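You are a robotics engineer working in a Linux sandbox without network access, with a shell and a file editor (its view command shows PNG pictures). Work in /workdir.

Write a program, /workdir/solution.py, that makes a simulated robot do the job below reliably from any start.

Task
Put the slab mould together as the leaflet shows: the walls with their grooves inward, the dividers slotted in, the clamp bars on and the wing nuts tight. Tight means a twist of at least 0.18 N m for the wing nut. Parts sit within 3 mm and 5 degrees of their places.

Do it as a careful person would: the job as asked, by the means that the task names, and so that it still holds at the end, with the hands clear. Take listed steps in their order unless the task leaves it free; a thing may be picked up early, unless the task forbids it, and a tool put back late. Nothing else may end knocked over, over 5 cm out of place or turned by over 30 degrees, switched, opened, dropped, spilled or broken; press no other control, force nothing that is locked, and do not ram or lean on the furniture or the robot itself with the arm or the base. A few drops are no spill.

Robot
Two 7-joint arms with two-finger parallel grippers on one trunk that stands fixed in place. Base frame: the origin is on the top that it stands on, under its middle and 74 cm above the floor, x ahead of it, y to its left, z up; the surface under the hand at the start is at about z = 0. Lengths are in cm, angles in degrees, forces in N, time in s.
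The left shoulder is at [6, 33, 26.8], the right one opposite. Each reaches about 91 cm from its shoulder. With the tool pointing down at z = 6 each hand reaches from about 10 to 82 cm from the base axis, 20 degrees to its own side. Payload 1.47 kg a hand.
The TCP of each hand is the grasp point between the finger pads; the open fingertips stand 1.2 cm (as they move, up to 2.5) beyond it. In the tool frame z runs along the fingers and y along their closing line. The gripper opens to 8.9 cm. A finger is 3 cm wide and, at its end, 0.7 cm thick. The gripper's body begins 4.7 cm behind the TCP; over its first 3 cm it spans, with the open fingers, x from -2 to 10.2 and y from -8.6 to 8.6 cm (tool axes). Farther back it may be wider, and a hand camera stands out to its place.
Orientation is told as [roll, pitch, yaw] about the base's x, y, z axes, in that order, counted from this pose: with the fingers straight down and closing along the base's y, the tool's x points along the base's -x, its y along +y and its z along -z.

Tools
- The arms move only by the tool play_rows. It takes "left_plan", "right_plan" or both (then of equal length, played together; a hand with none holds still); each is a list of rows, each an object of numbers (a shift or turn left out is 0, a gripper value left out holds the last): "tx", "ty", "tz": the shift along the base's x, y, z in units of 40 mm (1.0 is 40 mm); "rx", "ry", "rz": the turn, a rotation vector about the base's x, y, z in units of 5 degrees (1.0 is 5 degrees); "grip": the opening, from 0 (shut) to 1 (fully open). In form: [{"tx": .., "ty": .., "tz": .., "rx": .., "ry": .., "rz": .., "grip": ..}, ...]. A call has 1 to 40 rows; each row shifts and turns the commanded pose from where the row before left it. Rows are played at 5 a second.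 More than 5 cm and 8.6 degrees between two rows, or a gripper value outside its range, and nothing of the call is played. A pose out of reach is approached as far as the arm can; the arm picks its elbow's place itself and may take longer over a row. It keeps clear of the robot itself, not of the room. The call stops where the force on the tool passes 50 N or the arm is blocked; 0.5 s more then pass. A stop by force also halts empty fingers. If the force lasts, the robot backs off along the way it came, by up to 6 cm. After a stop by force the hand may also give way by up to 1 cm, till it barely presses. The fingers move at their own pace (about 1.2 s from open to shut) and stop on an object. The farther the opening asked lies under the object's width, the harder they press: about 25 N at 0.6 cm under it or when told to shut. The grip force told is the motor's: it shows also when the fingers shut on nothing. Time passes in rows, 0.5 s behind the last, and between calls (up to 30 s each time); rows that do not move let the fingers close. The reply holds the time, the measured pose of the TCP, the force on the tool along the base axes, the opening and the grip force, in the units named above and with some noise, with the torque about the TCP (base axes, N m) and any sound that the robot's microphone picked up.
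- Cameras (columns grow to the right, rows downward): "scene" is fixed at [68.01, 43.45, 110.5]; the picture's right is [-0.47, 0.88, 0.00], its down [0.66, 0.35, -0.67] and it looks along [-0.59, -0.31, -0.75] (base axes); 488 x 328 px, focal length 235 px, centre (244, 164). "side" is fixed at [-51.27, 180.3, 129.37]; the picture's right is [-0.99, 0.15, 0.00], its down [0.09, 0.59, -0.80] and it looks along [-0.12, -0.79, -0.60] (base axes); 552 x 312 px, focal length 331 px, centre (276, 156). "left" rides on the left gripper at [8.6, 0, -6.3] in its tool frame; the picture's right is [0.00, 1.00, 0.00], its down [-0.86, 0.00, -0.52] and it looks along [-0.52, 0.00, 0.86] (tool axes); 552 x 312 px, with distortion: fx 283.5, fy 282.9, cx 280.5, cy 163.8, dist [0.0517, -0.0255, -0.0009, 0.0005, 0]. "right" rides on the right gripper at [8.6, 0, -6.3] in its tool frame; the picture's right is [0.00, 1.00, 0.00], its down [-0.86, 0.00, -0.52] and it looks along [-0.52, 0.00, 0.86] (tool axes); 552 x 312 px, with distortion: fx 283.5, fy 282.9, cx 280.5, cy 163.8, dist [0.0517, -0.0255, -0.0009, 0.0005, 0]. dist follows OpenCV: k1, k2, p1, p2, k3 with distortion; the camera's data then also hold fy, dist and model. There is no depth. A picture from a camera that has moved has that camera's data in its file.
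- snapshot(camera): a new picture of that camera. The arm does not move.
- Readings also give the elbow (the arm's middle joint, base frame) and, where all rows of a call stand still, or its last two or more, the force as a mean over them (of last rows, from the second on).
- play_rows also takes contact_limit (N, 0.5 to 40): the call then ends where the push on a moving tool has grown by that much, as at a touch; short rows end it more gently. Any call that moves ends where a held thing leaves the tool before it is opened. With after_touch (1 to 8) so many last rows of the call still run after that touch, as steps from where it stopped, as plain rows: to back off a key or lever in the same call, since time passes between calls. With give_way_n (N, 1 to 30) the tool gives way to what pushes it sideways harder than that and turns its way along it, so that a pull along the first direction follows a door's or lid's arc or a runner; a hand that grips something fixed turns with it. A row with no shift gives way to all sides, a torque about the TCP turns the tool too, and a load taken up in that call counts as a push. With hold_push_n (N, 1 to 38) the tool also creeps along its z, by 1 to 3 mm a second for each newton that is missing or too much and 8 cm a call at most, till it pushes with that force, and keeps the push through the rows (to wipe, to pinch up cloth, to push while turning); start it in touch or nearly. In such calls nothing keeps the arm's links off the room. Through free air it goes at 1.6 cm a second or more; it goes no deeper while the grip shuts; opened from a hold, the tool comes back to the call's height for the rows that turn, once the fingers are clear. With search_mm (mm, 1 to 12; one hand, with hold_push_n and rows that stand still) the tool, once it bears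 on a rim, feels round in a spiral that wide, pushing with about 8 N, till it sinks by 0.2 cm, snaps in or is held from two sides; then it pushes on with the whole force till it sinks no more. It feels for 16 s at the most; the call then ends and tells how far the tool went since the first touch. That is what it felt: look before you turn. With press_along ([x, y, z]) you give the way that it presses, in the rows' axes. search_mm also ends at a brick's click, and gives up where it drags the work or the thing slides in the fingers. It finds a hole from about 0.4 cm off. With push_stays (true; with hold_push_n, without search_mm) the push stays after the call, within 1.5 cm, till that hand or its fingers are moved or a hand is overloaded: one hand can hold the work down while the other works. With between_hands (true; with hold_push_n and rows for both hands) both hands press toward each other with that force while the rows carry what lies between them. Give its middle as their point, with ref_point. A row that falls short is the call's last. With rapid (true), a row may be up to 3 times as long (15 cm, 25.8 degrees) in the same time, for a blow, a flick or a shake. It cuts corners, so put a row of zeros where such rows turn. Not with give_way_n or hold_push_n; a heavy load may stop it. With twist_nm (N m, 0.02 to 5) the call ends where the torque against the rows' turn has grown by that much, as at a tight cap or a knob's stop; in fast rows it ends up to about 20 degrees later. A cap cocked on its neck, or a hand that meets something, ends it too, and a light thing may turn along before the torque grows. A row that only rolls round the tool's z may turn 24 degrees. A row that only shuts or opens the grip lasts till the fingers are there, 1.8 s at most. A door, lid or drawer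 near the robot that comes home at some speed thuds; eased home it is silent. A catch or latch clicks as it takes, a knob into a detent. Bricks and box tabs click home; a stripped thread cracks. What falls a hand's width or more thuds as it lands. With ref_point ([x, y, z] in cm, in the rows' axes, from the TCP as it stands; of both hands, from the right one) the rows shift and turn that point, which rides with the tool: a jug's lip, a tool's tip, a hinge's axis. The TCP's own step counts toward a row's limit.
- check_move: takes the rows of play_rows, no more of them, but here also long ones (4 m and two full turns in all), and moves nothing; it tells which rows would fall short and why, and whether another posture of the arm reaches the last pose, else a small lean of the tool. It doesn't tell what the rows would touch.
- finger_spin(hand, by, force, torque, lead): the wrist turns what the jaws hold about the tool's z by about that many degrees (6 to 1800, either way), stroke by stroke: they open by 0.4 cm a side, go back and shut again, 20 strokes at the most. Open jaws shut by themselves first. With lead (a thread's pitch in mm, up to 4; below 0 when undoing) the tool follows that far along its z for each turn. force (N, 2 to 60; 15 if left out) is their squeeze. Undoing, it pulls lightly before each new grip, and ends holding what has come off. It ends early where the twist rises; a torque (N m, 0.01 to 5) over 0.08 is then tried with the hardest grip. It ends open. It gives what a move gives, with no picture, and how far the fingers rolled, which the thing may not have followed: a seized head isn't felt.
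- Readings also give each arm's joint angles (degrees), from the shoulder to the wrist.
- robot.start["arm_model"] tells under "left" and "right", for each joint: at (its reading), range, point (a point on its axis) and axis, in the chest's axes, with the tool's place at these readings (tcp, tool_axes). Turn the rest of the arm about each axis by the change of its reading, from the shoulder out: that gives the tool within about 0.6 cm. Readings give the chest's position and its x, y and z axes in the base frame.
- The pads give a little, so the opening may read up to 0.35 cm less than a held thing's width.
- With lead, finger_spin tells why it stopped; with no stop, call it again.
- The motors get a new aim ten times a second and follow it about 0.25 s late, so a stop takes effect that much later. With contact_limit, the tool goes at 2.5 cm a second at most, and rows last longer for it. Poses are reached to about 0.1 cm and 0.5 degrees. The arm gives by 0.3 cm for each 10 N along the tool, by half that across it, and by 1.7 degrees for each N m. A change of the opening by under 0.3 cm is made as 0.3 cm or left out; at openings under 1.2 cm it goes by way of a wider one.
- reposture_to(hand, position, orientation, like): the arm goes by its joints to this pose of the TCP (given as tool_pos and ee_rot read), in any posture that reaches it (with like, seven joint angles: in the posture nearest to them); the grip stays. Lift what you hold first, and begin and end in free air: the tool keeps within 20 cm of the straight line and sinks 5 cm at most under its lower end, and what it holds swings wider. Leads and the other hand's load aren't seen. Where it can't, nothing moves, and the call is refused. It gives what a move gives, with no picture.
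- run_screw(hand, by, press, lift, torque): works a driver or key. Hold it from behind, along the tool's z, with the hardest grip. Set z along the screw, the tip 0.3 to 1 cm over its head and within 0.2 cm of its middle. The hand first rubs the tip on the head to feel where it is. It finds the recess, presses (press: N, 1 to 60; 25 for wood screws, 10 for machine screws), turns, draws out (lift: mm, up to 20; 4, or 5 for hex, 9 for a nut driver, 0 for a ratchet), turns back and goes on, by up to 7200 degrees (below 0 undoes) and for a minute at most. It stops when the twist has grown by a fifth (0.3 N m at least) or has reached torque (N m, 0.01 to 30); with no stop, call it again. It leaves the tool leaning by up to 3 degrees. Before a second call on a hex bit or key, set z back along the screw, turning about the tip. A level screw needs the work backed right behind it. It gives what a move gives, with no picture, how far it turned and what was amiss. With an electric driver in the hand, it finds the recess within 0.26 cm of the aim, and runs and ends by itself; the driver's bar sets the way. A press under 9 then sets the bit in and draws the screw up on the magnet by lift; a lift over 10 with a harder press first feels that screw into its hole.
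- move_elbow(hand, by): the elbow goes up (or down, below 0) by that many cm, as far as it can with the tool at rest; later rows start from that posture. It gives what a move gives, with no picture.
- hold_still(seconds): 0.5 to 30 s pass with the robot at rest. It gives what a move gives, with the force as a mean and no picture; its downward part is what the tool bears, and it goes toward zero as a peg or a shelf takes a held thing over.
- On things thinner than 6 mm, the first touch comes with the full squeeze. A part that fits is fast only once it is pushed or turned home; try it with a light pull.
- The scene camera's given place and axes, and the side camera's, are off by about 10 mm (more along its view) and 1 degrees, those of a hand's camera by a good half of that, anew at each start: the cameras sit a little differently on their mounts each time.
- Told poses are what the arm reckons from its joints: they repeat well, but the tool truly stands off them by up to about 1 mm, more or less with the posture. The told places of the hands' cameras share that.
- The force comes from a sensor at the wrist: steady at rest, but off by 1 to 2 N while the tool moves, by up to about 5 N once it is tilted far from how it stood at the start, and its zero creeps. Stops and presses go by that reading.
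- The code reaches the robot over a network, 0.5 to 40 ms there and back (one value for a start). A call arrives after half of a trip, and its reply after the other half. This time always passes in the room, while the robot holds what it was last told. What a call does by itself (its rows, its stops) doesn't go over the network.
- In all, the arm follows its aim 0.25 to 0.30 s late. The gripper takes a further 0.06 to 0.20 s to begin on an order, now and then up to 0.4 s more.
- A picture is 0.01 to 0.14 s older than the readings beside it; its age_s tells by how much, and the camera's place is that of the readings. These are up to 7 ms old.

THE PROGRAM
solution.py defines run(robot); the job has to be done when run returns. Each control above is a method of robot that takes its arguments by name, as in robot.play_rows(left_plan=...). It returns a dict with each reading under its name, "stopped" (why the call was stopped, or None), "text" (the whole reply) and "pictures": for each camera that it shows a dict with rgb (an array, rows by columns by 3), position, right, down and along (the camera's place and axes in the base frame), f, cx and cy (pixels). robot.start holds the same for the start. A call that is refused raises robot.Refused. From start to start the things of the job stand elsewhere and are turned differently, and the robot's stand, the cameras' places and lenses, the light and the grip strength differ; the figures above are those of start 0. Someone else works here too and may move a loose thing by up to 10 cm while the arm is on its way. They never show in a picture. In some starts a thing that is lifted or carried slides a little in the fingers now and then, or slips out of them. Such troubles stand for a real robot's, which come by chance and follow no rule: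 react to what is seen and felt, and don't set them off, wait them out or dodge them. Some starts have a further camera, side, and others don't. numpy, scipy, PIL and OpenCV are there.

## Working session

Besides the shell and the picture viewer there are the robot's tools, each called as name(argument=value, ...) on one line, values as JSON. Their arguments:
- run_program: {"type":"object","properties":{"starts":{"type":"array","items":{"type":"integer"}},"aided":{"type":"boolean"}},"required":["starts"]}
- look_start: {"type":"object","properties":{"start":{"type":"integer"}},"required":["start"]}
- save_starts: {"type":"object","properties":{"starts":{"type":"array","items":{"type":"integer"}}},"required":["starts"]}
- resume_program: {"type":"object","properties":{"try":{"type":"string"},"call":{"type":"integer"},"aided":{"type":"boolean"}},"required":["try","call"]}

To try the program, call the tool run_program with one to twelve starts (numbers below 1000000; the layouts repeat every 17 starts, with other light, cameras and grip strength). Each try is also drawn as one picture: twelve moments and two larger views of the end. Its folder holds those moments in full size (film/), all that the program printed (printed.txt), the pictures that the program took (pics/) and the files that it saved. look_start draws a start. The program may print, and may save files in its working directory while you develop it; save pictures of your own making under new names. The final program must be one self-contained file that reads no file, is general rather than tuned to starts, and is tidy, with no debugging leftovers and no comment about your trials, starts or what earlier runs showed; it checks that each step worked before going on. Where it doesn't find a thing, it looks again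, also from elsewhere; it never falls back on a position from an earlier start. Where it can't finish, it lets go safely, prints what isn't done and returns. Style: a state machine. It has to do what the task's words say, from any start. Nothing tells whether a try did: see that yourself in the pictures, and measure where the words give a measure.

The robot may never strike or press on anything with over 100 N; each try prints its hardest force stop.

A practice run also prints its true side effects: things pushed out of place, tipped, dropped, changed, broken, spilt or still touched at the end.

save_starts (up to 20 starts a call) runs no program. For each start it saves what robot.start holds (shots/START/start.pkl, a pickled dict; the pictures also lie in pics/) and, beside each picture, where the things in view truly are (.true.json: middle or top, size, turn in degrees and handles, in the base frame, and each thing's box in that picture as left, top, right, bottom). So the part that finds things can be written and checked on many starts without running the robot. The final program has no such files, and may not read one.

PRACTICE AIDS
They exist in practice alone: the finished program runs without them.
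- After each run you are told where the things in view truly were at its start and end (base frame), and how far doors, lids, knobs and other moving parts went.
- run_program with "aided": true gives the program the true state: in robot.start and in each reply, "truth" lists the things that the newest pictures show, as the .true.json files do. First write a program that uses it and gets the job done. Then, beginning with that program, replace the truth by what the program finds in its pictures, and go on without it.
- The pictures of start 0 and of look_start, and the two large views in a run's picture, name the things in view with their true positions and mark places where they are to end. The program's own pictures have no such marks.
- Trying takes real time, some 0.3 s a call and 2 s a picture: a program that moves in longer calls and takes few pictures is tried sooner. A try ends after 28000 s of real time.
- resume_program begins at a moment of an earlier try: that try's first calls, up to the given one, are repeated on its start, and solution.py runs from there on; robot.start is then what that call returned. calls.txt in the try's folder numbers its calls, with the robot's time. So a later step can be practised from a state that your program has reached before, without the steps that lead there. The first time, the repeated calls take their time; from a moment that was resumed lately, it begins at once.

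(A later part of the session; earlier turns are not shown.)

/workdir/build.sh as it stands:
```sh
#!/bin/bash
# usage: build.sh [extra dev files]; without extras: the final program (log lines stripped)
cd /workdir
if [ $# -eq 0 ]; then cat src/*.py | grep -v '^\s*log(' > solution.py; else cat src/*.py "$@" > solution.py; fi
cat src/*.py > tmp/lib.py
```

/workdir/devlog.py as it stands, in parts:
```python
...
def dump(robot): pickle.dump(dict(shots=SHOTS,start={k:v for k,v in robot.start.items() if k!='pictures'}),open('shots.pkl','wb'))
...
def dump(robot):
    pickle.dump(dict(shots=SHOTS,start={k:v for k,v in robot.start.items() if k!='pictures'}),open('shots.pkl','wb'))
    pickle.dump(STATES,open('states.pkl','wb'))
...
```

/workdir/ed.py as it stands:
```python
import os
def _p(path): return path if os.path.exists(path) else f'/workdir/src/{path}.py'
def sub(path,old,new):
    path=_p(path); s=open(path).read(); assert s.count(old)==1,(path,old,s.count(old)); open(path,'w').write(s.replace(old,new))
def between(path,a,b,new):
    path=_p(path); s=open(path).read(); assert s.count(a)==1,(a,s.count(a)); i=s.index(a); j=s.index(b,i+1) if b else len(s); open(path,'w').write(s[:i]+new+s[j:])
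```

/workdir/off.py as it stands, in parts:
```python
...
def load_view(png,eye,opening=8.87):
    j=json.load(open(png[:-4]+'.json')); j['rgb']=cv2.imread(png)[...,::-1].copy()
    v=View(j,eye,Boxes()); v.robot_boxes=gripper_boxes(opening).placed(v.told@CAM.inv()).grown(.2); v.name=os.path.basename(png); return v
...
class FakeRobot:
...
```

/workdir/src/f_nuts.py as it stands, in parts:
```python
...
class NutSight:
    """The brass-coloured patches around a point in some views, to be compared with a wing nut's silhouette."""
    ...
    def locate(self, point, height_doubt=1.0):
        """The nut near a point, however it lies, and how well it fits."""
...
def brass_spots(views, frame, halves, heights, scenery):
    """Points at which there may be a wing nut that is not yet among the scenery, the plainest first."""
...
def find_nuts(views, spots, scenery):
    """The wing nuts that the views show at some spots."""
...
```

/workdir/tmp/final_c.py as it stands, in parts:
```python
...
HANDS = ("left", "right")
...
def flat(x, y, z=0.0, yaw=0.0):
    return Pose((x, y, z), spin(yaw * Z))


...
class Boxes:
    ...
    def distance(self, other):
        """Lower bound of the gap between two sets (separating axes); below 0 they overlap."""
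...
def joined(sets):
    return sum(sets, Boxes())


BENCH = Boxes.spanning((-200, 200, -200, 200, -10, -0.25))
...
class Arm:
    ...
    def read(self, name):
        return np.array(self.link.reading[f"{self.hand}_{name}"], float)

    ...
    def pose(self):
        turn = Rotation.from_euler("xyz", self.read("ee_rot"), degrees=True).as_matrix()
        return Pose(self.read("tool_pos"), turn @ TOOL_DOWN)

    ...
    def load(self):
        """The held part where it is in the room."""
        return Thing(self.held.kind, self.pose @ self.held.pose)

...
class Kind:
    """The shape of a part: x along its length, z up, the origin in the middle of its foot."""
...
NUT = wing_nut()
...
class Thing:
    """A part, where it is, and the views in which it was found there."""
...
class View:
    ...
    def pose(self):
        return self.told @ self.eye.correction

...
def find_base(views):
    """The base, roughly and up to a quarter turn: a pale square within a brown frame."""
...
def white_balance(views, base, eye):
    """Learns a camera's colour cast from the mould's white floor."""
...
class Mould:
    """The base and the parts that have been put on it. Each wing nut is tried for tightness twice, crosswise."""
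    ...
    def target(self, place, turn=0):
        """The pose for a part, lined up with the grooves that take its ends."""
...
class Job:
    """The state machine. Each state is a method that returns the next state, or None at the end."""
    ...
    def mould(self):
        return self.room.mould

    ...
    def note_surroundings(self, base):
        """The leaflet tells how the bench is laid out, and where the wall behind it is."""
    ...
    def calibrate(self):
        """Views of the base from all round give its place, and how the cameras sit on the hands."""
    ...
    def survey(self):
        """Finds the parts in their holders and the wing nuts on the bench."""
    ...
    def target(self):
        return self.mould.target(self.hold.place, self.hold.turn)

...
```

```bash
cd /workdir && cat runs/050_start317/printed.txt; awk '{$1="";$2="";$3="";print}' runs/050_start317/calls.txt | sort | uniq -c; sed -n '/^class Link/,/^# ------.* parts/p' solution.py | head -330
```

```text
A wing nut bears a twist of 0.37 N m.
A wing nut bears a twist of 0.38 N m.
A wing nut bears a twist of 0.38 N m.
A wing nut bears a twist of 0.39 N m.
A wing nut bears a twist of 0.59 N m.
A wing nut bears a twist of 0.64 N m.
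A wing nut bears a twist of 0.40 N m.
A wing nut bears a twist of 0.48 N m.
The mould is put together.
   1353    play_rows
     70    reposture_to
    133    snapshot
class Link:
    """The robot and its newest readings."""

    def __init__(self, robot):
        self.robot = robot
        self.reading = dict(robot.start)

    def call(self, name, **arguments):
        try:
            reply = getattr(self.robot, name)(**arguments)
        except self.robot.Refused as refusal:
            raise NoWay(f"{name} was refused: {refusal}") from None
        self.reading.update(reply)
        return reply


class Arm:
    """Moves of one hand."""

    def __init__(self, link, hand):
        self.link, self.hand = link, hand
        start = link.robot.start
        chest = Pose(start["chest position"], Rotation.from_matrix(np.array(start["chest axes"]).T).as_matrix())
        self.chain = Chain(start["arm_model"][hand], chest)
        column = functools.partial(Boxes.column, *self.chain.shoulder[:2])
        self.stem = column(6.4, 0, 1.5) + column(5.0, 0, 33)
        self.pedestal = self.stem + column(7.5, 15, 33)
        self.held, self.held_width = None, 0.0
        self.balked = self.wary = False
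        self.eye = Eye()

    def read(self, name):
        return np.array(self.link.reading[f"{self.hand}_{name}"], float)

    @property
    def pose(self):
        turn = Rotation.from_euler("xyz", self.read("ee_rot"), degrees=True).as_matrix()
        return Pose(self.read("tool_pos"), turn @ TOOL_DOWN)

    @property
    def opening(self):
        return float(self.read("gripper_width"))

    @property
    def hand_boxes(self):
        """The gripper and what it holds, in the tool's frame."""
        return gripper_boxes(self.opening) + (self.held.boxes if self.held else Boxes())

    def boxes(self, margin=0.0):
        """The whole arm as it stands now, with a margin round its links."""
        links = self.chain.links(self.read("joint angles")).grown(margin)
        return self.pedestal + links + self.hand_boxes.placed(self.pose)

    def check_hold(self, stopped=None):
        if self.held and (self.opening < min(0.2, self.held_width / 2) or LOST in (stopped or "")):
            kind, self.held = self.held.kind, None
            raise Missing(f"the {kind.name} slipped out of the {self.hand} hand", kind, self.pose.p)
        if self.held and self.opening < 0.75 * self.held_width - 0.1:
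            self.held_width = self.opening
            raise Turned(f"the {self.held.kind.name} has turned in the {self.hand} hand")

    def play(self, rows, **options):
        """Plays rows; returns why they were stopped, or None."""
        for first in range(0, len(rows), 40):
            stopped = self.link.call("play_rows", **{f"{self.hand}_plan": rows[first:first + 40]}, **options)["stopped"]
            self.check_hold(stopped)
            if stopped:
                return stopped
        return None

    def line(self, goal, step=3.0):
        """A straight move through free air."""
        self.follow([goal], step)

    def follow(self, path, step=3.0):
        """Moves through a list of poses in free air; an arm that has once met something there goes by feel.

        It tries once more after a near miss, and where a thing that was only touched was taken for a lost one.
        """
        for _ in range(2):
            rows = [each for start, end in zip([self.pose] + path, path) for each in rows_between(start, end, step)]
            stopped = self.play(rows + [row()], **({"contact_limit": 15} if self.wary else {})) or ""
            shift, turn = map(np.linalg.norm, self.pose.gap(path[-1]))
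            if not stopped and shift < 0.6 and turn < 2:
                return
            if BUMPED in stopped and LOST not in stopped:
                self.wary = True
                raise Trouble(f"the {self.hand} hand met something on its way")
            if not stopped and shift < 2:
                path = path[-1:]
            elif LOST not in stopped:
                break
        raise NoWay(f"the {self.hand} hand did not arrive: {stopped or 'it fell short'}")

    def straighten(self):
        """Brings the elbow back over the arm where it has wandered off sideways without need."""
        plain = self.chain.solve(self.pose)
        if plain is not None and self.chain.folding(plain) < FOLDED:
            elbows = [self.chain.frames(joints)[1][2:4] for joints in (plain, self.read("joint angles"))]
            if np.linalg.norm(elbows[0] - elbows[1], axis=1).max() > 4:
                with contextlib.suppress(NoWay):
                    self.reposture(self.pose)

    def reposture(self, goal):
        """Goes to a pose by the joints, into the elbow-up posture."""
        joints = self.chain.solve(goal)
        if joints is None:
            raise NoWay(f"a pose is out of the {self.hand} hand's reach")
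        angles = Rotation.from_matrix(goal.R @ TOOL_DOWN).as_euler("xyz", degrees=True)
        self.link.call("reposture_to", hand=self.hand, position=goal.p.tolist(),
                       orientation=angles.tolist(), like=joints.tolist())
        self.check_hold()

    def set_opening(self, opening):
        self.held = None
        self.play([row(opening=opening), row()])
        return self.opening

    def shut(self):
        """Shuts the fingers; returns the width of what they hold."""
        self.play([row(opening=0), row()])
        return self.opening

    def release(self, opening, distance=7):
        """Opens the fingers and draws them back."""
        self.set_opening(opening)
        self.line(self.pose.backed(distance))

    def take(self, thing):
        """Notes a thing as held; the pads have centred it and turned it square to them."""
        pose = self.pose.inv() @ thing.pose
        side = max(np.r_[pose.R.T, -pose.R.T], key=lambda axis: axis[1])
        pose = pose.turned(np.degrees(np.cross(side, Y)), about=2 * Z)
        self.held = Thing(thing.kind, pose.moved(-pose(thing.kind.middle)[1] * Y))
        self.held_width = self.opening

    @property
    def load(self):
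        """The held part where it is in the room."""
        return Thing(self.held.kind, self.pose @ self.held.pose)

    def holding(self, pose):
        """The tool's pose that brings the held part to a pose."""
        return pose @ self.held.pose.inv()

    def twist(self, count):
        """The torque about the vertical on the tool at rest, as the mean of some readings."""
        readings = []
        for _ in range(count):
            self.play([row()])
            readings.append(self.read("wrist_torque")[2])
        return np.mean(readings)

    def feel(self, shift, limit=3.0, step=0.15):
        """Moves until the tool touches something; tells whether it did."""
        shift = np.asarray(shift, float)
        count = max(1, math.ceil(np.linalg.norm(shift) / step))
        return self.play([row(shift / count)] * count, contact_limit=limit) is not None

    def settle(self, goal, reach=0.03, turn=0.09, tilt=0.13):
        """Brings the tool very near a pose.

        The arm comes to rest up to half a control step from its aim, and differently after each
        little excursion; so it makes excursions until the reading is good.
        """
        stages = ((lambda s, t: np.linalg.norm(t[:2]) < tilt, np.zeros(3), goal.R @ [0.9, 0.9, 0]),
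                  (lambda s, t: abs(t[2]) < turn, np.zeros(3), 1.3 * Z),
                  (lambda s, t: np.linalg.norm(s[:2]) < reach and abs(s[2]) < 0.08, 0.5 * Z, np.zeros(3)))
        for stage, (good, away, twist) in enumerate(stages):
            for attempt in range(14):
                shift, angles = self.pose.gap(goal)
                if good(shift, angles):
                    break
                gain = 1.0 if attempt == 0 else 0.45
                angles = angles * ([1, 1, 1], [0, 0, 1], [0, 0, 0])[stage]
                lift = away if stage else 0.3 * Z
                self.play([row(lift + gain * shift, twist + gain * angles), row(-lift, -twist), row()])


def looking_at(point, distance, yaw, slant):
    """The tool pose from which the hand camera looks at a point, so many degrees off the vertical."""
    R = tool_axes(yaw, CAMERA_SLANT - slant)
    return Pose(np.asarray(point, float) - R @ (CAMERA_AT + distance * CAMERA_ALONG), R)



# ---------------------------------------------------------------- the parts
```

```bash
cd /workdir && cat devlog.py stop.py exp5.py res.sh; grep -l "force on the tool passed\|passes 50\|50 N" runs/04[4-9]*/out.txt runs/04[4-9]*/printed.txt 2>/dev/null | head
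```

```text
# ================= dev only
import pickle, time
np.set_printoptions(precision=3,suppress=True,linewidth=200)
OUT=open('out.txt','w')
def log(*a): print(*a,file=OUT,flush=True)
def st(tag,a): log(tag,a.hand,a.pose.p,a.read('ee_rot'),a.read('joint angles'),'F',a.read('contact_force'),'T',a.read('wrist_torque'),'w',a.opening,a.read('grasp_force'))
SHOTS=[]; TAG=['']
_view=Room.view
def _v(self,arm):
    v=_view(self,arm); r=arm.link.reading
    SHOTS.append(dict(hand=arm.hand,tag=TAG[0],picture=r['pictures'][arm.hand],reading={k:x for k,x in r.items() if k not in('pictures','text')})); v.number=len(SHOTS)-1
    return v
Room.view=_v
_ti=Trouble.__init__
def _t(self,*a): log('   TROUBLE',*a); Exception.__init__(self,*a)
Trouble.__init__=_t
_rep=Arm.reposture
def _r(self,goal): log('   reposture',self.hand,self.read('joint angles')); _rep(self,goal)
Arm.reposture=_r
def dump(robot): pickle.dump(dict(shots=SHOTS,start={k:v for k,v in robot.start.items() if k!='pictures'}),open('shots.pkl','wb'))
_arr=Arm.follow
def _a(self,path,step=3.0):
    j=self.read('joint angles'); goal=path[-1]
    try: _arr(self,path,step)
    except Trouble:
        log('     from',j,'goal',goal.p,self.chain.solve(goal,True)); st('     at',self); log('     ',said(self.link.reading['text'])); raise
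Arm.follow=_a
import io, base64, zlib
CALLS=[0]
_call=Link.call
def _c(self,name,**k):
    r=_call(self,name,**k); CALLS[0]+=1
    if 'leant' in r.get('text','') : log('   LEANT',CALLS[0],said(r['text']))
    if r.get('stops so far')!=STOPS[0]: STOPS[0]=r.get('stops so far'); log('   FORCESTOP',CALLS[0],name,{a:b for a,b in k.items() if 'plan' not in a},said(r['text']),r['left_tool_pos'],r['right_tool_pos']) if STOPS[0] else None
    return r
STOPS=[None]
Link.call=_c
def _named():
    d={k:v for k,v in globals().items() if isinstance(v,(type,Kind)) and getattr(v,'__module__','')==Kind.__module__}
    return d
class _P(pickle.Pickler):
    def persistent_id(s,o):
        if isinstance(o,Link): return 'link'
        if isinstance(o,View): return 'view'
        return s.names.get(id(o))
def save_state(job,state):
    f=io.BytesIO(); p=_P(f); p.names={id(v):k for k,v in _named().items()}; job.reading={k:x for k,x in job.arms[0].link.reading.items() if k not in('pictures','text','truth')}; p.dump((job,state.__name__))
    STATES[CALLS[0]]=base64.b64encode(zlib.compress(f.getvalue())).decode()
STATES={}
def load_state(robot,text):
    link=Link(robot)
    class U(pickle.Unpickler):
        def persistent_load(s,k): return link if k=='link' else None if k=='view' else globals()[k]
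    job,name=U(io.BytesIO(zlib.decompress(base64.b64decode(text)))).load()
    job.views=[]
    return job,getattr(job,name)
def dump(robot):
    pickle.dump(dict(shots=SHOTS,start={k:v for k,v in robot.start.items() if k!='pictures'}),open('shots.pkl','wb'))
    pickle.dump(STATES,open('states.pkl','wb'))
RESUME=None
JOB=[None]
def STOP(job,state): return False
_ls=load_state
def load_state(robot,text):
    job,state=_ls(robot,text)
    for t in job.room.things+([job.plan.thing] if job.plan else []): t.views=[v for v in t.views if v]
    upgrade(job)
    return job,state
def said(t): return ' | '.join(l for l in t.split('\n') if not l.startswith(('left_','right_','chest','clock')) and 'joints allow' not in l)[:400]

def upgrade(job):
    room=job.room
    room.__dict__.setdefault('chance',np.random.default_rng(0)); room.__dict__.setdefault('cautious',True)
    for a in job.arms: a.__dict__.setdefault('balked',False); a.__dict__.setdefault('wary',False); c=functools.partial(Boxes.column,*a.chain.shoulder[:2]); a.stem=c(6.4,0,1.5)+c(5,0,33)
    m=room.mould
    if m:
        m.__dict__.setdefault('untried',[m.steps[-1][c] for c in (0,3,1,2)]*2)
        for p in m.places: p.home=THREAD_TOP if p.kind is NUT else p.pose.p[2]
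    job.__dict__.setdefault('resume_at',job.choose); job.__dict__.setdefault('pushes',0); job.__dict__.setdefault('new_plans',0)
    if job.plan: job.plan.__dict__.setdefault('troubles',0); job.plan.__dict__.setdefault('sighted',False)
    if m:
        m.__dict__.setdefault('in_doubt',False)
        for p in m.places: p.__dict__.setdefault('rightings',0); p.__dict__.setdefault('spoilt',False)
    if job.plan: job.plan.__dict__.setdefault('misses',0); job.plan.__dict__.setdefault('push',None)
    if m:
        for p,q in zip(m.places,[q for s in leaflet_steps() for q in s]): p.rests=q.rests
    if 'other_work' not in room.__dict__:
        f=room.fixtures; foot=Pose(f.centres[2],f.axes[2])@Pose((0,-29.75,-75))
        room.fixtures=leaflet_boxes(foot)+wall_boxes(foot)+Boxes(f.centres[3:],f.axes[3:],f.halves[3:]); room.other_work=leaflet_boxes(foot,36,120)
        parts=[t for t in room.loose if t.kind in (ONE_SLOT,TWO_SLOT)]
        if parts: room.other_work+=Holder(parts,job.bench,21.5,1.75).beyond
# reads only, so that the dev build makes the same calls as the final one
Arm.wrench=lambda self:(self.read("contact_force"),self.read("wrist_torque"))

_T0=time.time()
def STOP(job,state): return time.time()-_T0>9000 or job.all_setbacks>45

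def run(robot):
    if RESUME: CALLS[0]=RESUME[0]; job,state=load_state(robot,RESUME[1])
    else: job=Job(robot); state=job.look_around
    t0=time.time(); JOB[0]=job
    try:
        while state:
            save_state(job,state)
            TAG[0]=state.__name__; log('==',state.__name__,'call',CALLS[0],'real',round(time.time()-t0),'clock',job.arms[0].link.reading['clock'],'shot',len(SHOTS))
            if STOP(job,state): break
            try: state=state()
            except Trouble as trouble: state=job.setback(state,trouble)
        log('end',round(time.time()-t0),len(SHOTS),'setbacks',job.all_setbacks)
    except Exception:
        import traceback; log(traceback.format_exc()); print(traceback.format_exc())
    finally: dump(robot)
#!/bin/bash
# usage: res.sh RUN CALL [exp]  -> solution.py that resumes there
cd /workdir; python - "$1" "$2" <<'P'
import pickle,sys
S=pickle.load(open(f'runs/{sys.argv[1]}/states.pkl','rb')); c=int(sys.argv[2])
open('tmp/resume.py','w').write(f'\nRESUME=({c},{S[c]!r})\n')
P
./build.sh devlog.py tmp/resume.py ${3:-exp5.py}
runs/045_start149/out.txt
runs/045_start166/out.txt
runs/045_start92/out.txt
runs/045_start98/out.txt
runs/048_start224/out.txt
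runs/047_start219/printed.txt
runs/047_start220/printed.txt
runs/048_start228/printed.txt
runs/049_start239/printed.txt
runs/049_start243/printed.txt
```

```bash
cd /workdir && grep -B3 FORCESTOP runs/04[4-9]*/out.txt | cut -c1-420; for r in 317 311; do python - <<E
import re
L=[l.split() for l in open('runs/050_start$r/calls.txt')]
print($r,len(L))
E
done
```

```text
runs/045_start149/out.txt-  mould q 1.00 n 445 [-0.016  0.01   0.033  0.008 -0.094 -0.   ] [0.011 0.003 0.009 0.038 0.047 0.032]
runs/045_start149/out.txt-   singles []
runs/045_start149/out.txt-  rail [39.76 27.69  4.64] (array([0.018, 0.029, 0.075]), array([ 0.2  , -0.004,  0.19 ])) (array([-0.2,  0. , -0.2]), array([ 0.01, -0.04,  0.  ]))
runs/045_start149/out.txt:   FORCESTOP 126 play_rows {'contact_limit': 25} stops so far: 1, the hardest at 50 N | stopped in row 11 (left hand): the force on the tool passed its limit at 50 N (the readings are from after the stop); the commanded pose is now the measured one [41.7, 27.74, 4.48] [8.77, -64.81, 33.99]
--
runs/045_start149/out.txt-  left [ 2.16  -0.071  0.002]
runs/045_start149/out.txt-   TROUBLE the base has not slid far enough
runs/045_start149/out.txt-== regroup call 129 real 393 clock 280.8 shot 34
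runs/045_start149/out.txt:   FORCESTOP 130 play_rows {'contact_limit': 10} stops so far: 1, the hardest at 50 N [41.71, 27.74, 18.09] [8.77, -64.81, 33.99]
--
runs/045_start149/out.txt-== slide_base call 131 real 395 clock 285.3 shot 34
runs/045_start149/out.txt-  mould q 0.99 n 449 [ 0.008  0.     0.037 -0.009 -0.095  0.055] [0.01  0.003 0.009 0.037 0.045 0.029]
runs/045_start149/out.txt-   singles []
runs/045_start149/out.txt:   FORCESTOP 135 play_rows {} stops so far: 1, the hardest at 50 N [41.59, 27.73, 6.19] [8.77, -64.78, 34.0]
--
runs/045_start166/out.txt-  mould q 0.99 n 433 [-0.093 -0.161  0.005 -0.021 -0.126  0.033] [0.011 0.003 0.009 0.035 0.046 0.031]
runs/045_start166/out.txt-   singles []
runs/045_start166/out.txt-  rail [39.91 27.69  4.67] (array([-0.033,  0.009, -0.166]), array([ 0.203,  0.197, -0.178])) (array([ 0.3,  0.6, -0.2]), array([-0.09,  0.05, -0.01]))
runs/045_start166/out.txt:   FORCESTOP 127 play_rows {'contact_limit': 25} stops so far: 1, the hardest at 50 N | stopped in row 9 (left hand): the force on the tool passed its limit at 50 N (the readings are from after the stop); the commanded pose is now the measured one [41.51, 27.75, 4.53] [8.76, -64.87, 33.93]
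--
runs/045_start166/out.txt-  left [2.23  0.044 0.001]
runs/045_start166/out.txt-   TROUBLE the base has not slid far enough
runs/045_start166/out.txt-== regroup call 130 real 367 clock 283.6 shot 34
runs/045_start166/out.txt:   FORCESTOP 131 play_rows {'contact_limit': 10} stops so far: 1, the hardest at 50 N [41.39, 27.74, 17.91] [8.76, -64.86, 33.92]
--
runs/045_start166/out.txt-== slide_base call 132 real 370 clock 287.9 shot 34
runs/045_start166/out.txt-  mould q 0.99 n 425 [ 0.038 -0.044 -0.011 -0.027 -0.118  0.001] [0.011 0.003 0.009 0.036 0.047 0.029]
runs/045_start166/out.txt-   singles []
runs/045_start166/out.txt:   FORCESTOP 136 play_rows {} stops so far: 1, the hardest at 50 N [41.55, 27.87, 6.01] [8.75, -64.85, 33.9]
--
runs/045_start92/out.txt-   singles []
runs/045_start92/out.txt-  rail [ 40.07 -33.44   4.6 ] (array([-0.077, -0.015,  0.046]), array([0.1  , 0.001, 0.069])) (array([0.3, 0.5, 0. ]), array([-0.09,  0.05,  0.01]))
runs/045_start92/out.txt-  slid [ 3.75  0.   -0.06] 0.8 (array([-7.7, -0.5,  2.4]), array([-0.17,  0.16,  0.01]))
runs/045_start92/out.txt:   FORCESTOP 132 play_rows {} stops so far: 1, the hardest at 50 N | stopped in row 1 (right hand): the force on the tool passed its limit at 50 N (the readings are from after the stop); the commanded pose is now the measured one [8.82, 64.83, 34.05] [43.71, -33.43, 4.51]
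--
runs/045_start98/out.txt-   reposture left [-16.1 -26.1 -16.9 122.3  -7.6  82.9 -33.3]
runs/045_start98/out.txt-  mould q 1.00 n 395 [-0.007  0.05   0.026  0.033 -0.008  0.019] [0.011 0.003 0.011 0.035 0.051 0.03 ]
runs/045_start98/out.txt-   singles []
runs/045_start98/out.txt:   FORCESTOP 119 play_rows {'contact_limit': 3.0} stops so far: 1, the hardest at 50 N | stopped in row 19 (left hand): the force on the tool passed its limit at 50 N (the readings are from after the stop); the commanded pose is now the measured one [39.9, 27.67, 4.52] [8.73, -64.85, 34.01]
--
runs/048_start224/out.txt-  down True (array([-0.038, -0.066,  0.197]), array([ 0.183, -0.227, -0.149]))
runs/048_start224/out.txt-  again (array([-0.038, -0.076,  0.197]), array([ 0.105, -0.289, -0.149])) [0.3 0.1 0.6]
runs/048_start224/out.txt-== pick_up call 1228 real 2833 clock 2165.8 shot 113
runs/048_start224/out.txt:   FORCESTOP 1229 play_rows {} stops so far: 1, the hardest at 50 N | stopped in row 1 (left hand): the force on the tool passed its limit at 50 N (the readings are from after the stop); the commanded pose is now the measured one [11.18, -4.01, 3.28] [8.87, -64.8, 33.98]
--
runs/048_start224/out.txt-   reposture left [-62.  -30.7 -12.  119.6  -5.7  90.3   1.3]
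runs/048_start224/out.txt-   reposture right [-65.2 -37.7  23.5 128.4  14.   87.   48.3]
runs/048_start224/out.txt-   reposture right [-22.8 -42.3  23.2 144.4  15.7  76.1  93.8]
runs/048_start224/out.txt:   FORCESTOP 1255 play_rows {} stops so far: 1, the hardest at 50 N [8.73, 64.92, 33.96] [40.35, -26.57, 19.55]
runs/048_start224/out.txt:   FORCESTOP 1258 play_rows {} stops so far: 1, the hardest at 50 N [8.74, 64.92, 33.96] [38.84, -18.75, 19.61]
runs/048_start224/out.txt:   FORCESTOP 1260 play_rows {} stops so far: 1, the hardest at 50 N [8.73, 64.92, 33.96] [32.2, -19.76, 19.63]
--
runs/048_start224/out.txt-== choose call 1263 real 2922 clock 2240.5 shot 117
runs/048_start224/out.txt-  plan wing nut [ 34.997 -24.492   1.378] [('left', array([-0.31 ,  1.643,  0.136]), array([ 0.15 , -0.935,  0.321]), np.float64(0.9), None, 0), ('right', array([0.   , 0.   , 3.787]), array([ 0.,  0., -1.]), np.float64(0.8), array([-9. , 11. ,  8.2]), 210)] [array([ 32.024, -26.893,   9.178])] None
runs/048_start224/out.txt-== hover call 1263 real 2923 clock 2240.5 shot 117
runs/048_start224/out.txt:   FORCESTOP 1264 play_rows {} stops so far: 1, the hardest at 50 N [8.74, 64.91, 33.96] [35.61, -31.24, 33.99]
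--
runs/048_start224/out.txt-   refit nut q 0.86 1 (array([-0.056,  0.051, -0.   ]), array([-0.   , -0.   ,  0.157]))
runs/048_start224/out.txt-  relocated [ 34.914 -24.423   1.424] [-0.083  0.071  0.039] [-0.436  1.516  0.529]
runs/048_start224/out.txt-== reach_down call 1276 real 2949 clock 2278.0 shot 118
runs/048_start224/out.txt:   FORCESTOP 1277 play_rows {} stops so far: 1, the hardest at 50 N [34.94, -24.04, 6.8] [8.76, -64.89, 34.03]
--
runs/048_start224/out.txt-== hand_over call 1284 real 2961 clock 2290.1 shot 118
runs/048_start224/out.txt-   reposture left [ 27.6  38.1  33.6 102.2  39.5  34.  -76.8]
runs/048_start224/out.txt-   refit nut q 0.80 1 (array([0.033, 0.001, 0.002]), array([-2.452,  0.546, -1.219]))
runs/048_start224/out.txt:   FORCESTOP 1293 play_rows {} stops so far: 1, the hardest at 50 N [32.31, -25.83, 10.71] [31.89, -32.7, 13.6]
--
runs/048_start224/out.txt-   reposture right [-46.4 -22.4  40.2 153.4  42.5  76.6  55.5]
runs/048_start224/out.txt-  mould q 0.90 n 429 [-0.012 -0.015  0.069 -0.136 -0.079  0.152] [0.007 0.008 0.008 0.042 0.056 0.032]
runs/048_start224/out.txt-   singles [('long ', np.float64(0.98), 60, [-0.002, 0.043, 0.046]), ('long ', np.float64(1.0), 30, [-0.001, -0.02, 0.011]), ('short', np.float64(0.0), 0, [0.0, 0.0, 0.0]), ('short', np.float64(0.0), 0, [0.0, 0.0, 0.0]), ('two-s', np.float64(1.0), 78, [0.005, 0.057, -0.077]), ('one-s', np.float64(1.0), 22, [-0.0, -0.006, 0.003]), ('one-s', np.float64(0.98), 59, [-0.0, 0.014, -0.112]), ('clam
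runs/048_start224/out.txt:   FORCESTOP 1308 play_rows {} stops so far: 1, the hardest at 50 N [8.79, 64.85, 33.95] [27.12, -13.0, 15.68]
--
runs/048_start224/out.txt-  mould q 0.86 n 333 [-0.017  0.004  0.005  0.051 -0.088 -0.299] [0.009 0.013 0.012 0.051 0.058 0.041]
runs/048_start224/out.txt-   singles [('long ', np.float64(1.0), 75, [-0.002, 0.02, 0.147]), ('long ', np.float64(0.0), 2, [-0.0, -0.021, 0.043]), ('short', np.float64(0.0), 0, [0.0, 0.0, 0.0]), ('short', np.float64(0.0), 0, [0.0, 0.0, 0.0]), ('two-s', np.float64(1.0), 48, [0.037, -0.046, 0.085]), ('one-s', np.float64(0.2), 4, [0.0, 0.019, -0.033]), ('one-s', np.float64(0.99), 39, [0.0, 0.024, 0.144]), ('clamp', np.f
runs/048_start224/out.txt-  line up (array([-0.046,  0.011, -0.114]), array([ 0.057, -0.082, -0.329]))
runs/048_start224/out.txt:   FORCESTOP 1316 play_rows {} stops so far: 1, the hardest at 50 N [8.79, 64.85, 33.95] [24.1, -13.26, 13.57]
--
runs/048_start224/out.txt-   singles [('long ', np.float64(1.0), 75, [-0.002, -0.006, 0.073]), ('long ', np.float64(0.0), 1, [-0.0, -0.006, 0.012]), ('short', np.float64(0.0), 0, [0.0, 0.0, 0.0]), ('short', np.float64(0.0), 0, [0.0, 0.0, 0.0]), ('two-s', np.float64(1.0), 47, [0.011, 0.002, 0.016]), ('one-s', np.float64(0.2), 4, [0.0, 0.002, 0.002]), ('one-s', np.float64(0.87), 42, [0.0, 0.005, 0.053]), ('clamp', np.f
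runs/048_start224/out.txt-  line up (array([ 0.014,  0.001, -0.035]), array([ 0.056, -0.083, -0.035]))
runs/048_start224/out.txt-== seat call 1319 real 3044 clock 2358.0 shot 123
runs/048_start224/out.txt:   FORCESTOP 1320 play_rows {} stops so far: 1, the hardest at 50 N [8.79, 64.85, 33.95] [24.05, -13.25, 13.59]
--
runs/048_start224/out.txt-== choose call 1375 real 3277 clock 2476.0 shot 123
runs/048_start224/out.txt-== check_mould call 1375 real 3277 clock 2476.0 shot 123
runs/048_start224/out.txt-   reposture right [  4.  -25.4  34.2 144.5  16.8  57.9  68. ]
runs/048_start224/out.txt:   FORCESTOP 1381 play_rows {} stops so far: 1, the hardest at 50 N [8.79, 64.85, 33.95] [39.71, -3.73, 20.26]
runs/048_start224/out.txt:   FORCESTOP 1384 play_rows {} stops so far: 1, the hardest at 50 N [8.79, 64.85, 33.95] [35.57, 1.71, 20.19]
runs/048_start224/out.txt:   FORCESTOP 1387 play_rows {} stops so far: 1, the hardest at 50 N [8.79, 64.85, 33.95] [29.49, -1.65, 20.28]
--
runs/048_start224/out.txt-   singles [('long ', np.float64(0.85), 534, [0.037, -0.059, -0.214]), ('long ', np.float64(0.87), 507, [-0.045, 0.042, -0.036]), ('short', np.float64(0.0), 0, [0.0, 0.0, 0.0]), ('short', np.float64(0.0), 0, [0.0, 0.0, 0.0]), ('two-s', np.float64(0.82), 378, [-0.003, 0.024, -0.096]), ('one-s', np.float64(1.0), 370, [0.001, -0.002, 0.07]), ('one-s', np.float64(0.91), 488, [0.001, -0.041, -0.0
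runs/048_start224/out.txt-== choose call 1389 real 3297 clock 2499.5 shot 127
runs/048_start224/out.txt-== tighten call 1389 real 3297 clock 2499.5 shot 127
runs/048_start224/out.txt:   FORCESTOP 1390 play_rows {} stops so far: 1, the hardest at 50 N [8.79, 64.85, 33.95] [28.68, -2.07, 20.15]
runs/048_start224/out.txt-  mould q 0.96 n 520 [ 0.109  0.066  0.064  0.153  0.015 -0.277] [0.009 0.006 0.008 0.049 0.032 0.034]
runs/048_start224/out.txt-   singles [('long ', np.float64(1.0), 40, [-0.019, 0.051, 0.231]), ('long ', np.float64(0.0), 0, [0.0, 0.0, 0.0]), ('short', np.float64(0.0), 0, [0.0, 0.0, 0.0]), ('short', np.float64(0.0), 0, [0.0, 0.0, 0.0]), ('two-s', np.float64(1.0), 110, [0.004, -0.012, 0.326]), ('one-s', np.float64(1.0), 76, [0.0, 0.022, 0.178]), ('one-s', np.float64(1.0), 70, [0.0, 0.015, 0.135]), ('clamp', np.float6
runs/048_start224/out.txt:   FORCESTOP 1394 play_rows {} stops so far: 1, the hardest at 50 N [8.79, 64.85, 33.95] [22.75, 4.74, 13.63]
--
runs/048_start224/out.txt-== tighten call 1448 real 3453 clock 2562.7 shot 128
runs/048_start224/out.txt-  mould q 0.91 n 473 [-0.161 -0.122  0.031  0.145  0.172  0.333] [0.014 0.015 0.01  0.047 0.047 0.043]
runs/048_start224/out.txt-   singles [('long ', np.float64(0.9), 60, [0.005, -0.068, -0.273]), ('long ', np.float64(0.99), 83, [0.002, -0.003, 0.033]), ('short', np.float64(0.0), 0, [0.0, 0.0, 0.0]), ('short', np.float64(0.0), 0, [0.0, 0.0, 0.0]), ('two-s', np.float64(0.95), 19, [0.0, -0.022, -0.051]), ('one-s', np.float64(1.0), 60, [-0.0, -0.04, -0.09]), ('one-s', np.float64(1.0), 58, [-0.0, -0.002, -0.197]), ('clam
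runs/048_start224/out.txt:   FORCESTOP 1453 play_rows {} stops so far: 1, the hardest at 50 N [8.79, 64.85, 33.95] [46.22, -11.78, 13.66]
--
runs/048_start224/out.txt-   reposture left [-23.  -24.   24.7 119.7   9.9  82.3  42.3]
runs/048_start224/out.txt-  mould q 0.94 n 456 [ 0.018  0.242 -0.06   0.067  0.123 -0.141] [0.012 0.008 0.009 0.041 0.041 0.036]
runs/048_start224/out.txt-   singles [('long ', np.float64(0.0), 0, [0.0, 0.0, 0.0]), ('long ', np.float64(0.91), 113, [0.11, 0.017, -0.049]), ('short', np.float64(0.0), 0, [0.0, 0.0, 0.0]), ('short', np.float64(0.0), 0, [0.0, 0.0, 0.0]), ('two-s', np.float64(1.0), 65, [0.001, 0.038, -0.088]), ('one-s', np.float64(1.0), 77, [0.0, 0.021, 0.043]), ('one-s', np.float64(0.25), 5, [-0.0, -0.0, 0.0]), ('clamp', np.float64(
runs/048_start224/out.txt:   FORCESTOP 1531 play_rows {} stops so far: 1, the hardest at 50 N [44.55, 6.16, 13.48] [8.85, -64.89, 34.01]
--
runs/048_start224/out.txt-   reposture right [ -2.4 -47.3  25.3 132.3  18.2  91.6 -10.1]
runs/048_start224/out.txt-  mould q 0.94 n 222 [ 0.091 -0.109 -0.082  0.017  0.003 -0.184] [0.009 0.008 0.019 0.046 0.067 0.049]
runs/048_start224/out.txt-   singles [('long ', np.float64(1.0), 84, [-0.001, 0.079, -0.043]), ('long ', np.float64(0.0), 0, [0.0, 0.0, 0.0]), ('short', np.float64(0.0), 0, [0.0, 0.0, 0.0]), ('short', np.float64(0.0), 0, [0.0, 0.0, 0.0]), ('two-s', np.float64(0.0), 0, [0.0, 0.0, 0.0]), ('one-s', np.float64(0.0), 0, [0.0, 0.0, 0.0]), ('one-s', np.float64(0.95), 21, [-0.0, 0.028, -0.041]), ('clamp', np.float64(0.0), 0,
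runs/048_start224/out.txt:   FORCESTOP 1661 play_rows {} stops so far: 1, the hardest at 50 N [8.76, 64.92, 33.98] [24.12, -13.34, 13.47]
--
runs/048_start224/out.txt-== tighten call 1706 real 4167 clock 2847.8 shot 131
runs/048_start224/out.txt-  mould q 0.97 n 558 [-0.001 -0.013  0.046 -0.021 -0.118  0.085] [0.008 0.009 0.007 0.035 0.036 0.03 ]
runs/048_start224/out.txt-   singles [('long ', np.float64(1.0), 120, [-0.014, -0.026, 0.122]), ('long ', np.float64(1.0), 50, [-0.016, -0.02, -0.002]), ('short', np.float64(0.0), 0, [0.0, 0.0, 0.0]), ('short', np.float64(0.0), 0, [0.0, 0.0, 0.0]), ('two-s', np.float64(1.0), 22, [0.0, 0.009, 0.003]), ('one-s', np.float64(1.0), 80, [-0.0, -0.016, -0.186]), ('one-s', np.float64(1.0), 51, [-0.0, -0.028, 0.04]), ('clamp'
runs/048_start224/out.txt:   FORCESTOP 1710 play_rows {} stops so far: 1, the hardest at 50 N [8.76, 64.93, 33.98] [22.78, 4.5, 13.63]
--
runs/048_start224/out.txt-== tighten call 1725 real 4200 clock 2867.9 shot 132
runs/048_start224/out.txt-  mould q 0.93 n 788 [-0.02  -0.046  0.014  0.125  0.134 -0.05 ] [0.004 0.007 0.005 0.036 0.029 0.024]
runs/048_start224/out.txt-   singles [('long ', np.float64(0.0), 0, [0.0, 0.0, 0.0]), ('long ', np.float64(1.0), 140, [-0.064, -0.007, -0.023]), ('short', np.float64(0.0), 0, [0.0, 0.0, 0.0]), ('short', np.float64(0.0), 0, [0.0, 0.0, 0.0]), ('two-s', np.float64(1.0), 76, [0.001, -0.041, -0.199]), ('one-s', np.float64(1.0), 94, [0.0, 0.001, 0.057]), ('one-s', np.float64(1.0), 22, [0.0, 0.005, 0.004]), ('clamp', np.flo
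runs/048_start224/out.txt:   FORCESTOP 1729 play_rows {} stops so far: 1, the hardest at 50 N [8.76, 64.92, 33.98] [46.07, -11.63, 13.56]
--
runs/048_start224/out.txt-   way left winding (2.0, False) 42
runs/048_start224/out.txt-  mould q 0.92 n 532 [-0.007  0.121 -0.016  0.132  0.025 -0.001] [0.01  0.008 0.01  0.044 0.039 0.039]
runs/048_start224/out.txt-   singles [('long ', np.float64(0.0), 0, [0.0, 0.0, 0.0]), ('long ', np.float64(1.0), 120, [-0.0, 0.01, -0.049]), ('short', np.float64(0.0), 0, [0.0, 0.0, 0.0]), ('short', np.float64(0.0), 0, [0.0, 0.0, 0.0]), ('two-s', np.float64(1.0), 42, [-0.0, -0.003, 0.062]), ('one-s', np.float64(1.0), 36, [0.0, -0.015, 0.04]), ('one-s', np.float64(1.0), 36, [0.0, -0.021, 0.044]), ('clamp', np.float64(
runs/048_start224/out.txt:   FORCESTOP 1758 play_rows {} stops so far: 1, the hardest at 50 N [44.61, 6.19, 13.51] [8.9, -64.86, 33.98]
--
runs/048_start224/out.txt-   reposture right [  5.2 -44.4  21.1 132.4  14.7  90.1 -60.4]
runs/048_start224/out.txt-  mould q 0.79 n 342 [-0.008 -0.032 -0.08  -0.03  -0.096 -0.387] [0.01  0.008 0.012 0.053 0.064 0.05 ]
runs/048_start224/out.txt-   singles [('long ', np.float64(0.98), 50, [-0.002, 0.0, 0.129]), ('long ', np.float64(0.0), 0, [0.0, 0.0, 0.0]), ('short', np.float64(0.0), 0, [0.0, 0.0, 0.0]), ('short', np.float64(0.0), 0, [0.0, 0.0, 0.0]), ('two-s', np.float64(0.98), 51, [-0.036, 0.004, 0.241]), ('one-s', np.float64(0.0), 0, [0.0, 0.0, 0.0]), ('one-s', np.float64(0.87), 69, [0.0, -0.004, 0.239]), ('clamp', np.float64(0.
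runs/048_start224/out.txt:   FORCESTOP 1786 play_rows {} stops so far: 1, the hardest at 50 N [8.8, 64.89, 33.97] [24.09, -13.28, 13.41]
317 1556
311 1921
```

save_starts(starts=[307])

```text
shots/307: start.pkl, pics/000_scene.true.json, pics/000_right.true.json, pics/000_left.true.json, pics/000_side.true.json
```

```bash
cd /workdir && python - <<'E'
import glob,os
P=sorted([os.path.basename(p)[:-4] for p in glob.glob('runs/050_start307/pics/*.png')],key=lambda s:int(s.split('_')[0]))
P=[p for p in P if not p.startswith('000')]
S=[l.split() for l in open('runs/050_start307/calls.txt') if 'snapshot' in l]
print(len(P),len(S))
print([(p,s[0],s[1]) for p,s in zip(P,S)][:36])
print([(p,s[0],s[1]) for p,s in zip(P,S) if 1370<int(p.split('_')[0])<1440])
E
sed -n 1355,1385p runs/050_start307/calls.txt | tr '\n' ';'; grep -n "def view" -A14 src/g_room.py
```

```text
226 226
[('004_left', '4', '3.8'), ('007_left', '6', '6.6'), ('009_left', '8', '9.3'), ('012_left', '10', '12.3'), ('014_left', '12', '15.1'), ('020_right', '17', '19.8'), ('023_right', '19', '22.5'), ('025_right', '21', '25.5'), ('028_right', '23', '28.5'), ('030_right', '25', '31.2'), ('038_left', '31', '47.1'), ('048_left', '39', '65.4'), ('058_right', '46', '82.7'), ('062_right', '49', '87.8'), ('064_right', '51', '91.0'), ('067_right', '53', '94.2'), ('072_right', '57', '101.6'), ('074_right', '59', '104.8'), ('082_right', '65', '118.3'), ('085_right', '67', '125.2'), ('094_right', '74', '146.7'), ('099_right', '78', '155.1'), ('105_right', '83', '165.0'), ('111_right', '88', '175.4'), ('116_right', '92', '186.2'), ('122_right', '97', '199.1'), ('127_right', '101', '235.0'), ('137_right', '110', '251.2'), ('151_right', '123', '270.5'), ('156_right', '127', '274.1'), ('245_right', '210', '383.3'), ('261_right',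 '225', '404.9'), ('268_right', '232', '412.1'), ('298_right', '260', '452.4'), ('302_right', '264', '459.2'), ('311_right', '272', '472.7')]
[('1378_right', '1309', '2403.1'), ('1381_right', '1312', '2407.8'), ('1384_right', '1315', '2412.6'), ('1387_right', '1318', '2417.3'), ('1395_left', '1326', '2437.6'), ('1408_left', '1339', '2463.2'), ('1409_right', '1340', '2463.2'), ('1425_right', '1355', '2504.0'), ('1429_right', '1359', '2510.4'), ('1432_right', '1362', '2515.5'), ('1434_right', '1364', '2519.1'), ('1436_right', '1366', '2521.7'), ('1439_right', '1369', '2528.1')]
1355 2504.0 s snapshot;1356 2507.6 s play_rows;1357 2509.2 s reposture_to;1358 2510.4 s play_rows;1359 2510.4 s snapshot;1360 2514.0 s play_rows;1361 2515.5 s play_rows;1362 2515.5 s snapshot;1363 2519.1 s play_rows;1364 2519.1 s snapshot;1365 2521.7 s play_rows;1366 2521.7 s snapshot;1367 2525.3 s play_rows;1368 2528.1 s play_rows;1369 2528.1 s snapshot;1370 2531.7 s play_rows;1371 2534.5 s play_rows;1372 2534.5 s snapshot;1373 2535.9 s play_rows;1374 2535.9 s snapshot;1375 2539.5 s play_rows;1376 2542.3 s play_rows;1377 2542.3 s snapshot;1378 2545.9 s play_rows;1379 2548.7 s play_rows;1380 2548.7 s snapshot;1381 2553.0 s play_rows;1382 2556.6 s play_rows;1383 2560.1 s play_rows;1384 2561.5 s reposture_to;1385 2563.5 s play_rows;205:    def view(self, arm):
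206-        """A new picture of this arm's camera."""
207-        picture = arm.link.call("snapshot", camera=arm.hand)["pictures"][arm.hand]
208-        fingers = finger_boxes(arm.opening).grown(0.15).placed(arm.pose)
209-        return View(picture, arm.eye, TRUNK + self.other(arm).boxes() + arm.pedestal + fingers)
210-
211:    def viewpoints(self, arm, point, distance, count, screens=Boxes(), slants=(CAMERA_SLANT, 15, 45, 0, 55)):
212-        """Up to so many safe poses from which the camera sees a point past some screens, spread round it."""
213-        hand, obstacles = gripper_boxes(FULL_OPEN), self.obstacles(arm, other_arm=False)
214-        screens += self.fixtures + TRUNK + arm.pedestal + self.other(arm).pedestal
215-        azimuth, poses = heading(point - arm.chain.shoulder), []
216-        for roll in range(20, 341, 20):
217-            for slant in slants:
218-                pose = looking_at(point, distance, azimuth + roll, slant)
219-                if not screens.hide(point[None], pose(CAMERA_AT))[0] and self.gap(arm, pose, hand, obstacles, 17) > 2.5:
220-                    poses.append(pose)
221-                    break
222-        picks = sorted({int((index + 0.5) * len(poses) / count) for index in range(count)})
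223-        poses = [poses[index] for index in picks] if poses else []
224-        return poses if (arm.pose.yaw + 180 - azimuth) % 360 < 180 else poses[::-1]
225-
226:    def views_from(self, arm, poses):
227-        """Pictures from those of the poses that can be reached."""
228-        views = []
229-        if poses:
230-            self.park(self.other(arm))
231-        for pose in poses:
232-            with contextlib.suppress(NoWay):
233-                self.go(arm, pose)
234-                if arm.opening < FULL_OPEN - 1:
235-                    arm.set_opening(FULL_OPEN)
236-                views.append(self.view(arm))
237-        return views
```

```bash
cd /workdir && sed -n 112,132p src/f_nuts.py; cat > t71.py <<'E'
exec(open('off.py').read())
log=lambda *a:None
start=pickle.load(open('shots/307/start.pkl','rb'))
job=Job(FakeRobot(start)); eyes={a.hand:a.eye for a in job.arms}
def views(lo,hi):
    V=[]
    for p in sorted(glob.glob('runs/050_start307/pics/*.png'),key=lambda s:int(os.path.basename(s).split('_')[0])):
        n,c=os.path.basename(p)[:-4].split('_')
        if c in HANDS and lo<=int(n)<=hi: V.append(load_view(p,eyes[c]))
    return V
job.views=views(1,30); base=find_base(job.views); print(base.p,base.yaw)
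for a in job.arms: white_balance(job.views,base,a.eye)
job.note_surroundings(base); job.room.mould=Mould(base)
job.room.views_from=lambda *a:[]
job.views+=views(31,74); job.calibrate(); job.views+=views(75,122); job.survey()
del job.room.views_from
print([(t.kind.name,t.middle) for t in job.room.loose],job.mould.base.pose.p,job.mould.base.pose.yaw)
job.room.loose=[]; job.views=[]; m=job.mould
for p in m.places: p.thing=Thing(p.kind,m.target(p))
W=views(1425,1500)
for p in m.steps[-1]:
    s=NutSight(views(1425,1700),p.thing.middle,joined(t.boxes for t in m.things if t is not p.thing)); q,n=s.locate(p.thing.middle,0.3); print(p.thing.middle,q,n.middle,n.pose.yaw)
    p.thing=Thing(NUT,flat(*m.target(p).p,n.pose.yaw)) if q>0.55 else None
for lo,hi in (1425,1434),(1425,1442),(1436,1450):
    W=views(lo,hi); sp=brass_spots(W,flat(50,-14),(15,15),(0.9,3.2,8.5),job.room.things)
    s=NutSight(W,sp[0],joined(t.boxes for t in job.room.things)); q,n=s.locate(sp[0]); print(sp[0],'q',q,n.middle,n.pose.R[:,2],'gap',BENCH.distance(n.boxes),job.room.fixtures.distance(n.boxes), len(find_nuts(W,sp[:1],job.room.things)))
job.sought=(NUT,np.array([53.,-17,15])); job.resume_at=job.choose
class P(pickle.Pickler):
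    def persistent_id(s,o):
        if isinstance(o,Link): return 'link'
        if isinstance(o,View): return 'view'
        return s.names.get(id(o))
f=io.BytesIO(); p=P(f); p.names={id(v):k for k,v in globals().items() if isinstance(v,(type,Kind)) and getattr(v,'__module__','')==Kind.__module__ and v is not P}
p.dump((job,'search_near')); open('tmp/resume307.py','w').write(f'\nRESUME=(1355,{base64.b64encode(zlib.compress(f.getvalue())).decode()!r})\n')
E
python t71.py 2>&1 | tail -20 | cut -c1-900
```

```text
    return [point for strength, point in sorted(peaks, key=lambda each: -each[0])
            if strength > 0.12 and apart_from_nuts(point, scenery)][:12]


def find_nuts(views, spots, scenery):
    """The wing nuts that the views show at some spots."""
    blockers, found = joined(thing.boxes for thing in scenery), []
    for spot in spots:
        sight = NutSight(views, spot, blockers)
        if len(sight.views) >= 2 and apart_from_nuts(spot, found):
            quality, nut = sight.locate(spot)
            log('   nut? q %.2f' % quality, spot, nut.middle, len(sight.views))
            resting = blockers.distance(nut.boxes) > -0.5 and (blockers + BENCH).distance(nut.boxes) < 1.5
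            if quality > 0.55 and resting and apart_from_nuts(nut.middle, found + scenery):
                nut.views = sight.views
                found.append(nut)
    return found
[ 60.438 -34.942   0.   ] 48.00000000000001
[('long wall', array([ 46.617, -17.043,   3.264])), ('long wall', array([ 50.151, -20.603,   3.282])), ('short wall', array([ 39.522, -10.028,   3.265])), ('short wall', array([ 43.041, -13.534,   3.275])), ('one-slot divider', array([ 75.388, -57.004,   2.948])), ('one-slot divider', array([ 72.763, -54.418,   2.941])), ('two-slot divider', array([ 70.172, -51.778,   2.926])), ('clamp bar', array([ 76.754, -62.481,   1.361])), ('clamp bar', array([ 80.445, -66.116,   1.399])), ('wing nut', array([31.261, -9.387,  0.549])), ('wing nut', array([42.284,  2.619,  0.528])), ('wing nut', array([ 42.835, -50.134,   0.571])), ('wing nut', array([ 27.062, -38.665,   0.548]))] [ 60.268 -35.249  -0.053] 137.81376193865682
[ 46.212 -37.356   9.197] 0.0 [ 46.212 -37.356   9.197] 0.0
[ 60.986 -21.055   9.197] 0.0 [ 60.986 -21.055   9.197] 0.0
[ 59.55  -49.444   9.197] 0.0 [ 59.55  -49.444   9.197] 0.0
[ 74.324 -33.142   9.197] 0.0 [ 74.324 -33.142   9.197] 0.0
[ 52.25 -15.75   3.2 ] q 0.7041499405331574 [ 52.032 -15.66    2.879] [-0.272  0.119  0.955] gap 1.8393980670879462 0.03753596738000331 0
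[ 52.25 -15.75   3.2 ] q 0.7260043813587294 [ 52.029 -15.649   2.858] [-0.279  0.139  0.95 ] gap 1.815878580073083 0.03129618049196781 0
[ 52.25 -15.75   3.2 ] q 0.7525678873062134 [ 52.03  -15.632   2.862] [-0.285  0.137  0.949] gap 1.8151652278792776 0.023408378963563514 0
```

```bash
cd /workdir && cat > e2.py <<'E'
from ed import sub
sub('f_nuts','''    """The wing nuts that the views show at some spots."""
''','''    """The wing nuts that the views show at some spots: on a part, on the bench, or on a peg or tray that stands there."""
''')
sub('f_nuts','''            resting = blockers.distance(nut.boxes) > -0.5 and (blockers + BENCH).distance(nut.boxes) < 1.5
''','''            gap = blockers.distance(nut.boxes)
            resting = gap > -0.5 and (gap < 1.5 or BENCH.distance(nut.boxes) < 3.3)
''')
sub('f_nuts','''at some spots: on a part, on the bench, or on a peg or tray that stands there."""''','''at some spots: on a part, on the bench or on a holder's pegs."""''')
E
PYTHONPATH=. python e2.py; ./build.sh; sed -i 's/joined(t.boxes for t in m.things if t is not p.thing)/Boxes()/; s/views(1425,1700),p.thing/views(1425,1510),p.thing/' t71.py; python t71.py 2>&1 | tail -7 | cut -c1-300
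```

```text
[ 46.212 -37.356   9.197] 0.6995720259294734 [ 46.253 -37.358   9.241] 166.4981085511435
[ 60.986 -21.055   9.197] 0.6126548051834106 [ 60.958 -21.029   9.31 ] 165.32576587203016
[ 59.55  -49.444   9.197] 0.7121578829111916 [ 59.689 -49.44    9.357] -47.97913535668201
[ 74.324 -33.142   9.197] 0.0743050429560905 [ 74.17  -33.024   9.685] 138.13051979369286
[ 52.25 -15.75   3.2 ] q 0.7041499405331574 [ 52.032 -15.66    2.879] [-0.272  0.119  0.955] gap 1.8393980670879462 0.03753596738000331 1
[ 52.25 -15.75   3.2 ] q 0.7260043813587294 [ 52.029 -15.649   2.858] [-0.279  0.139  0.95 ] gap 1.815878580073083 0.03129618049196781 1
[ 52.25 -15.75   3.2 ] q 0.7525678873062134 [ 52.03  -15.632   2.862] [-0.285  0.137  0.949] gap 1.8151652278792776 0.023408378963563514 1
```

```bash
cd /workdir && ./build.sh devlog.py stop.py tmp/resume307.py exp5.py
```

```text
(no output)
```

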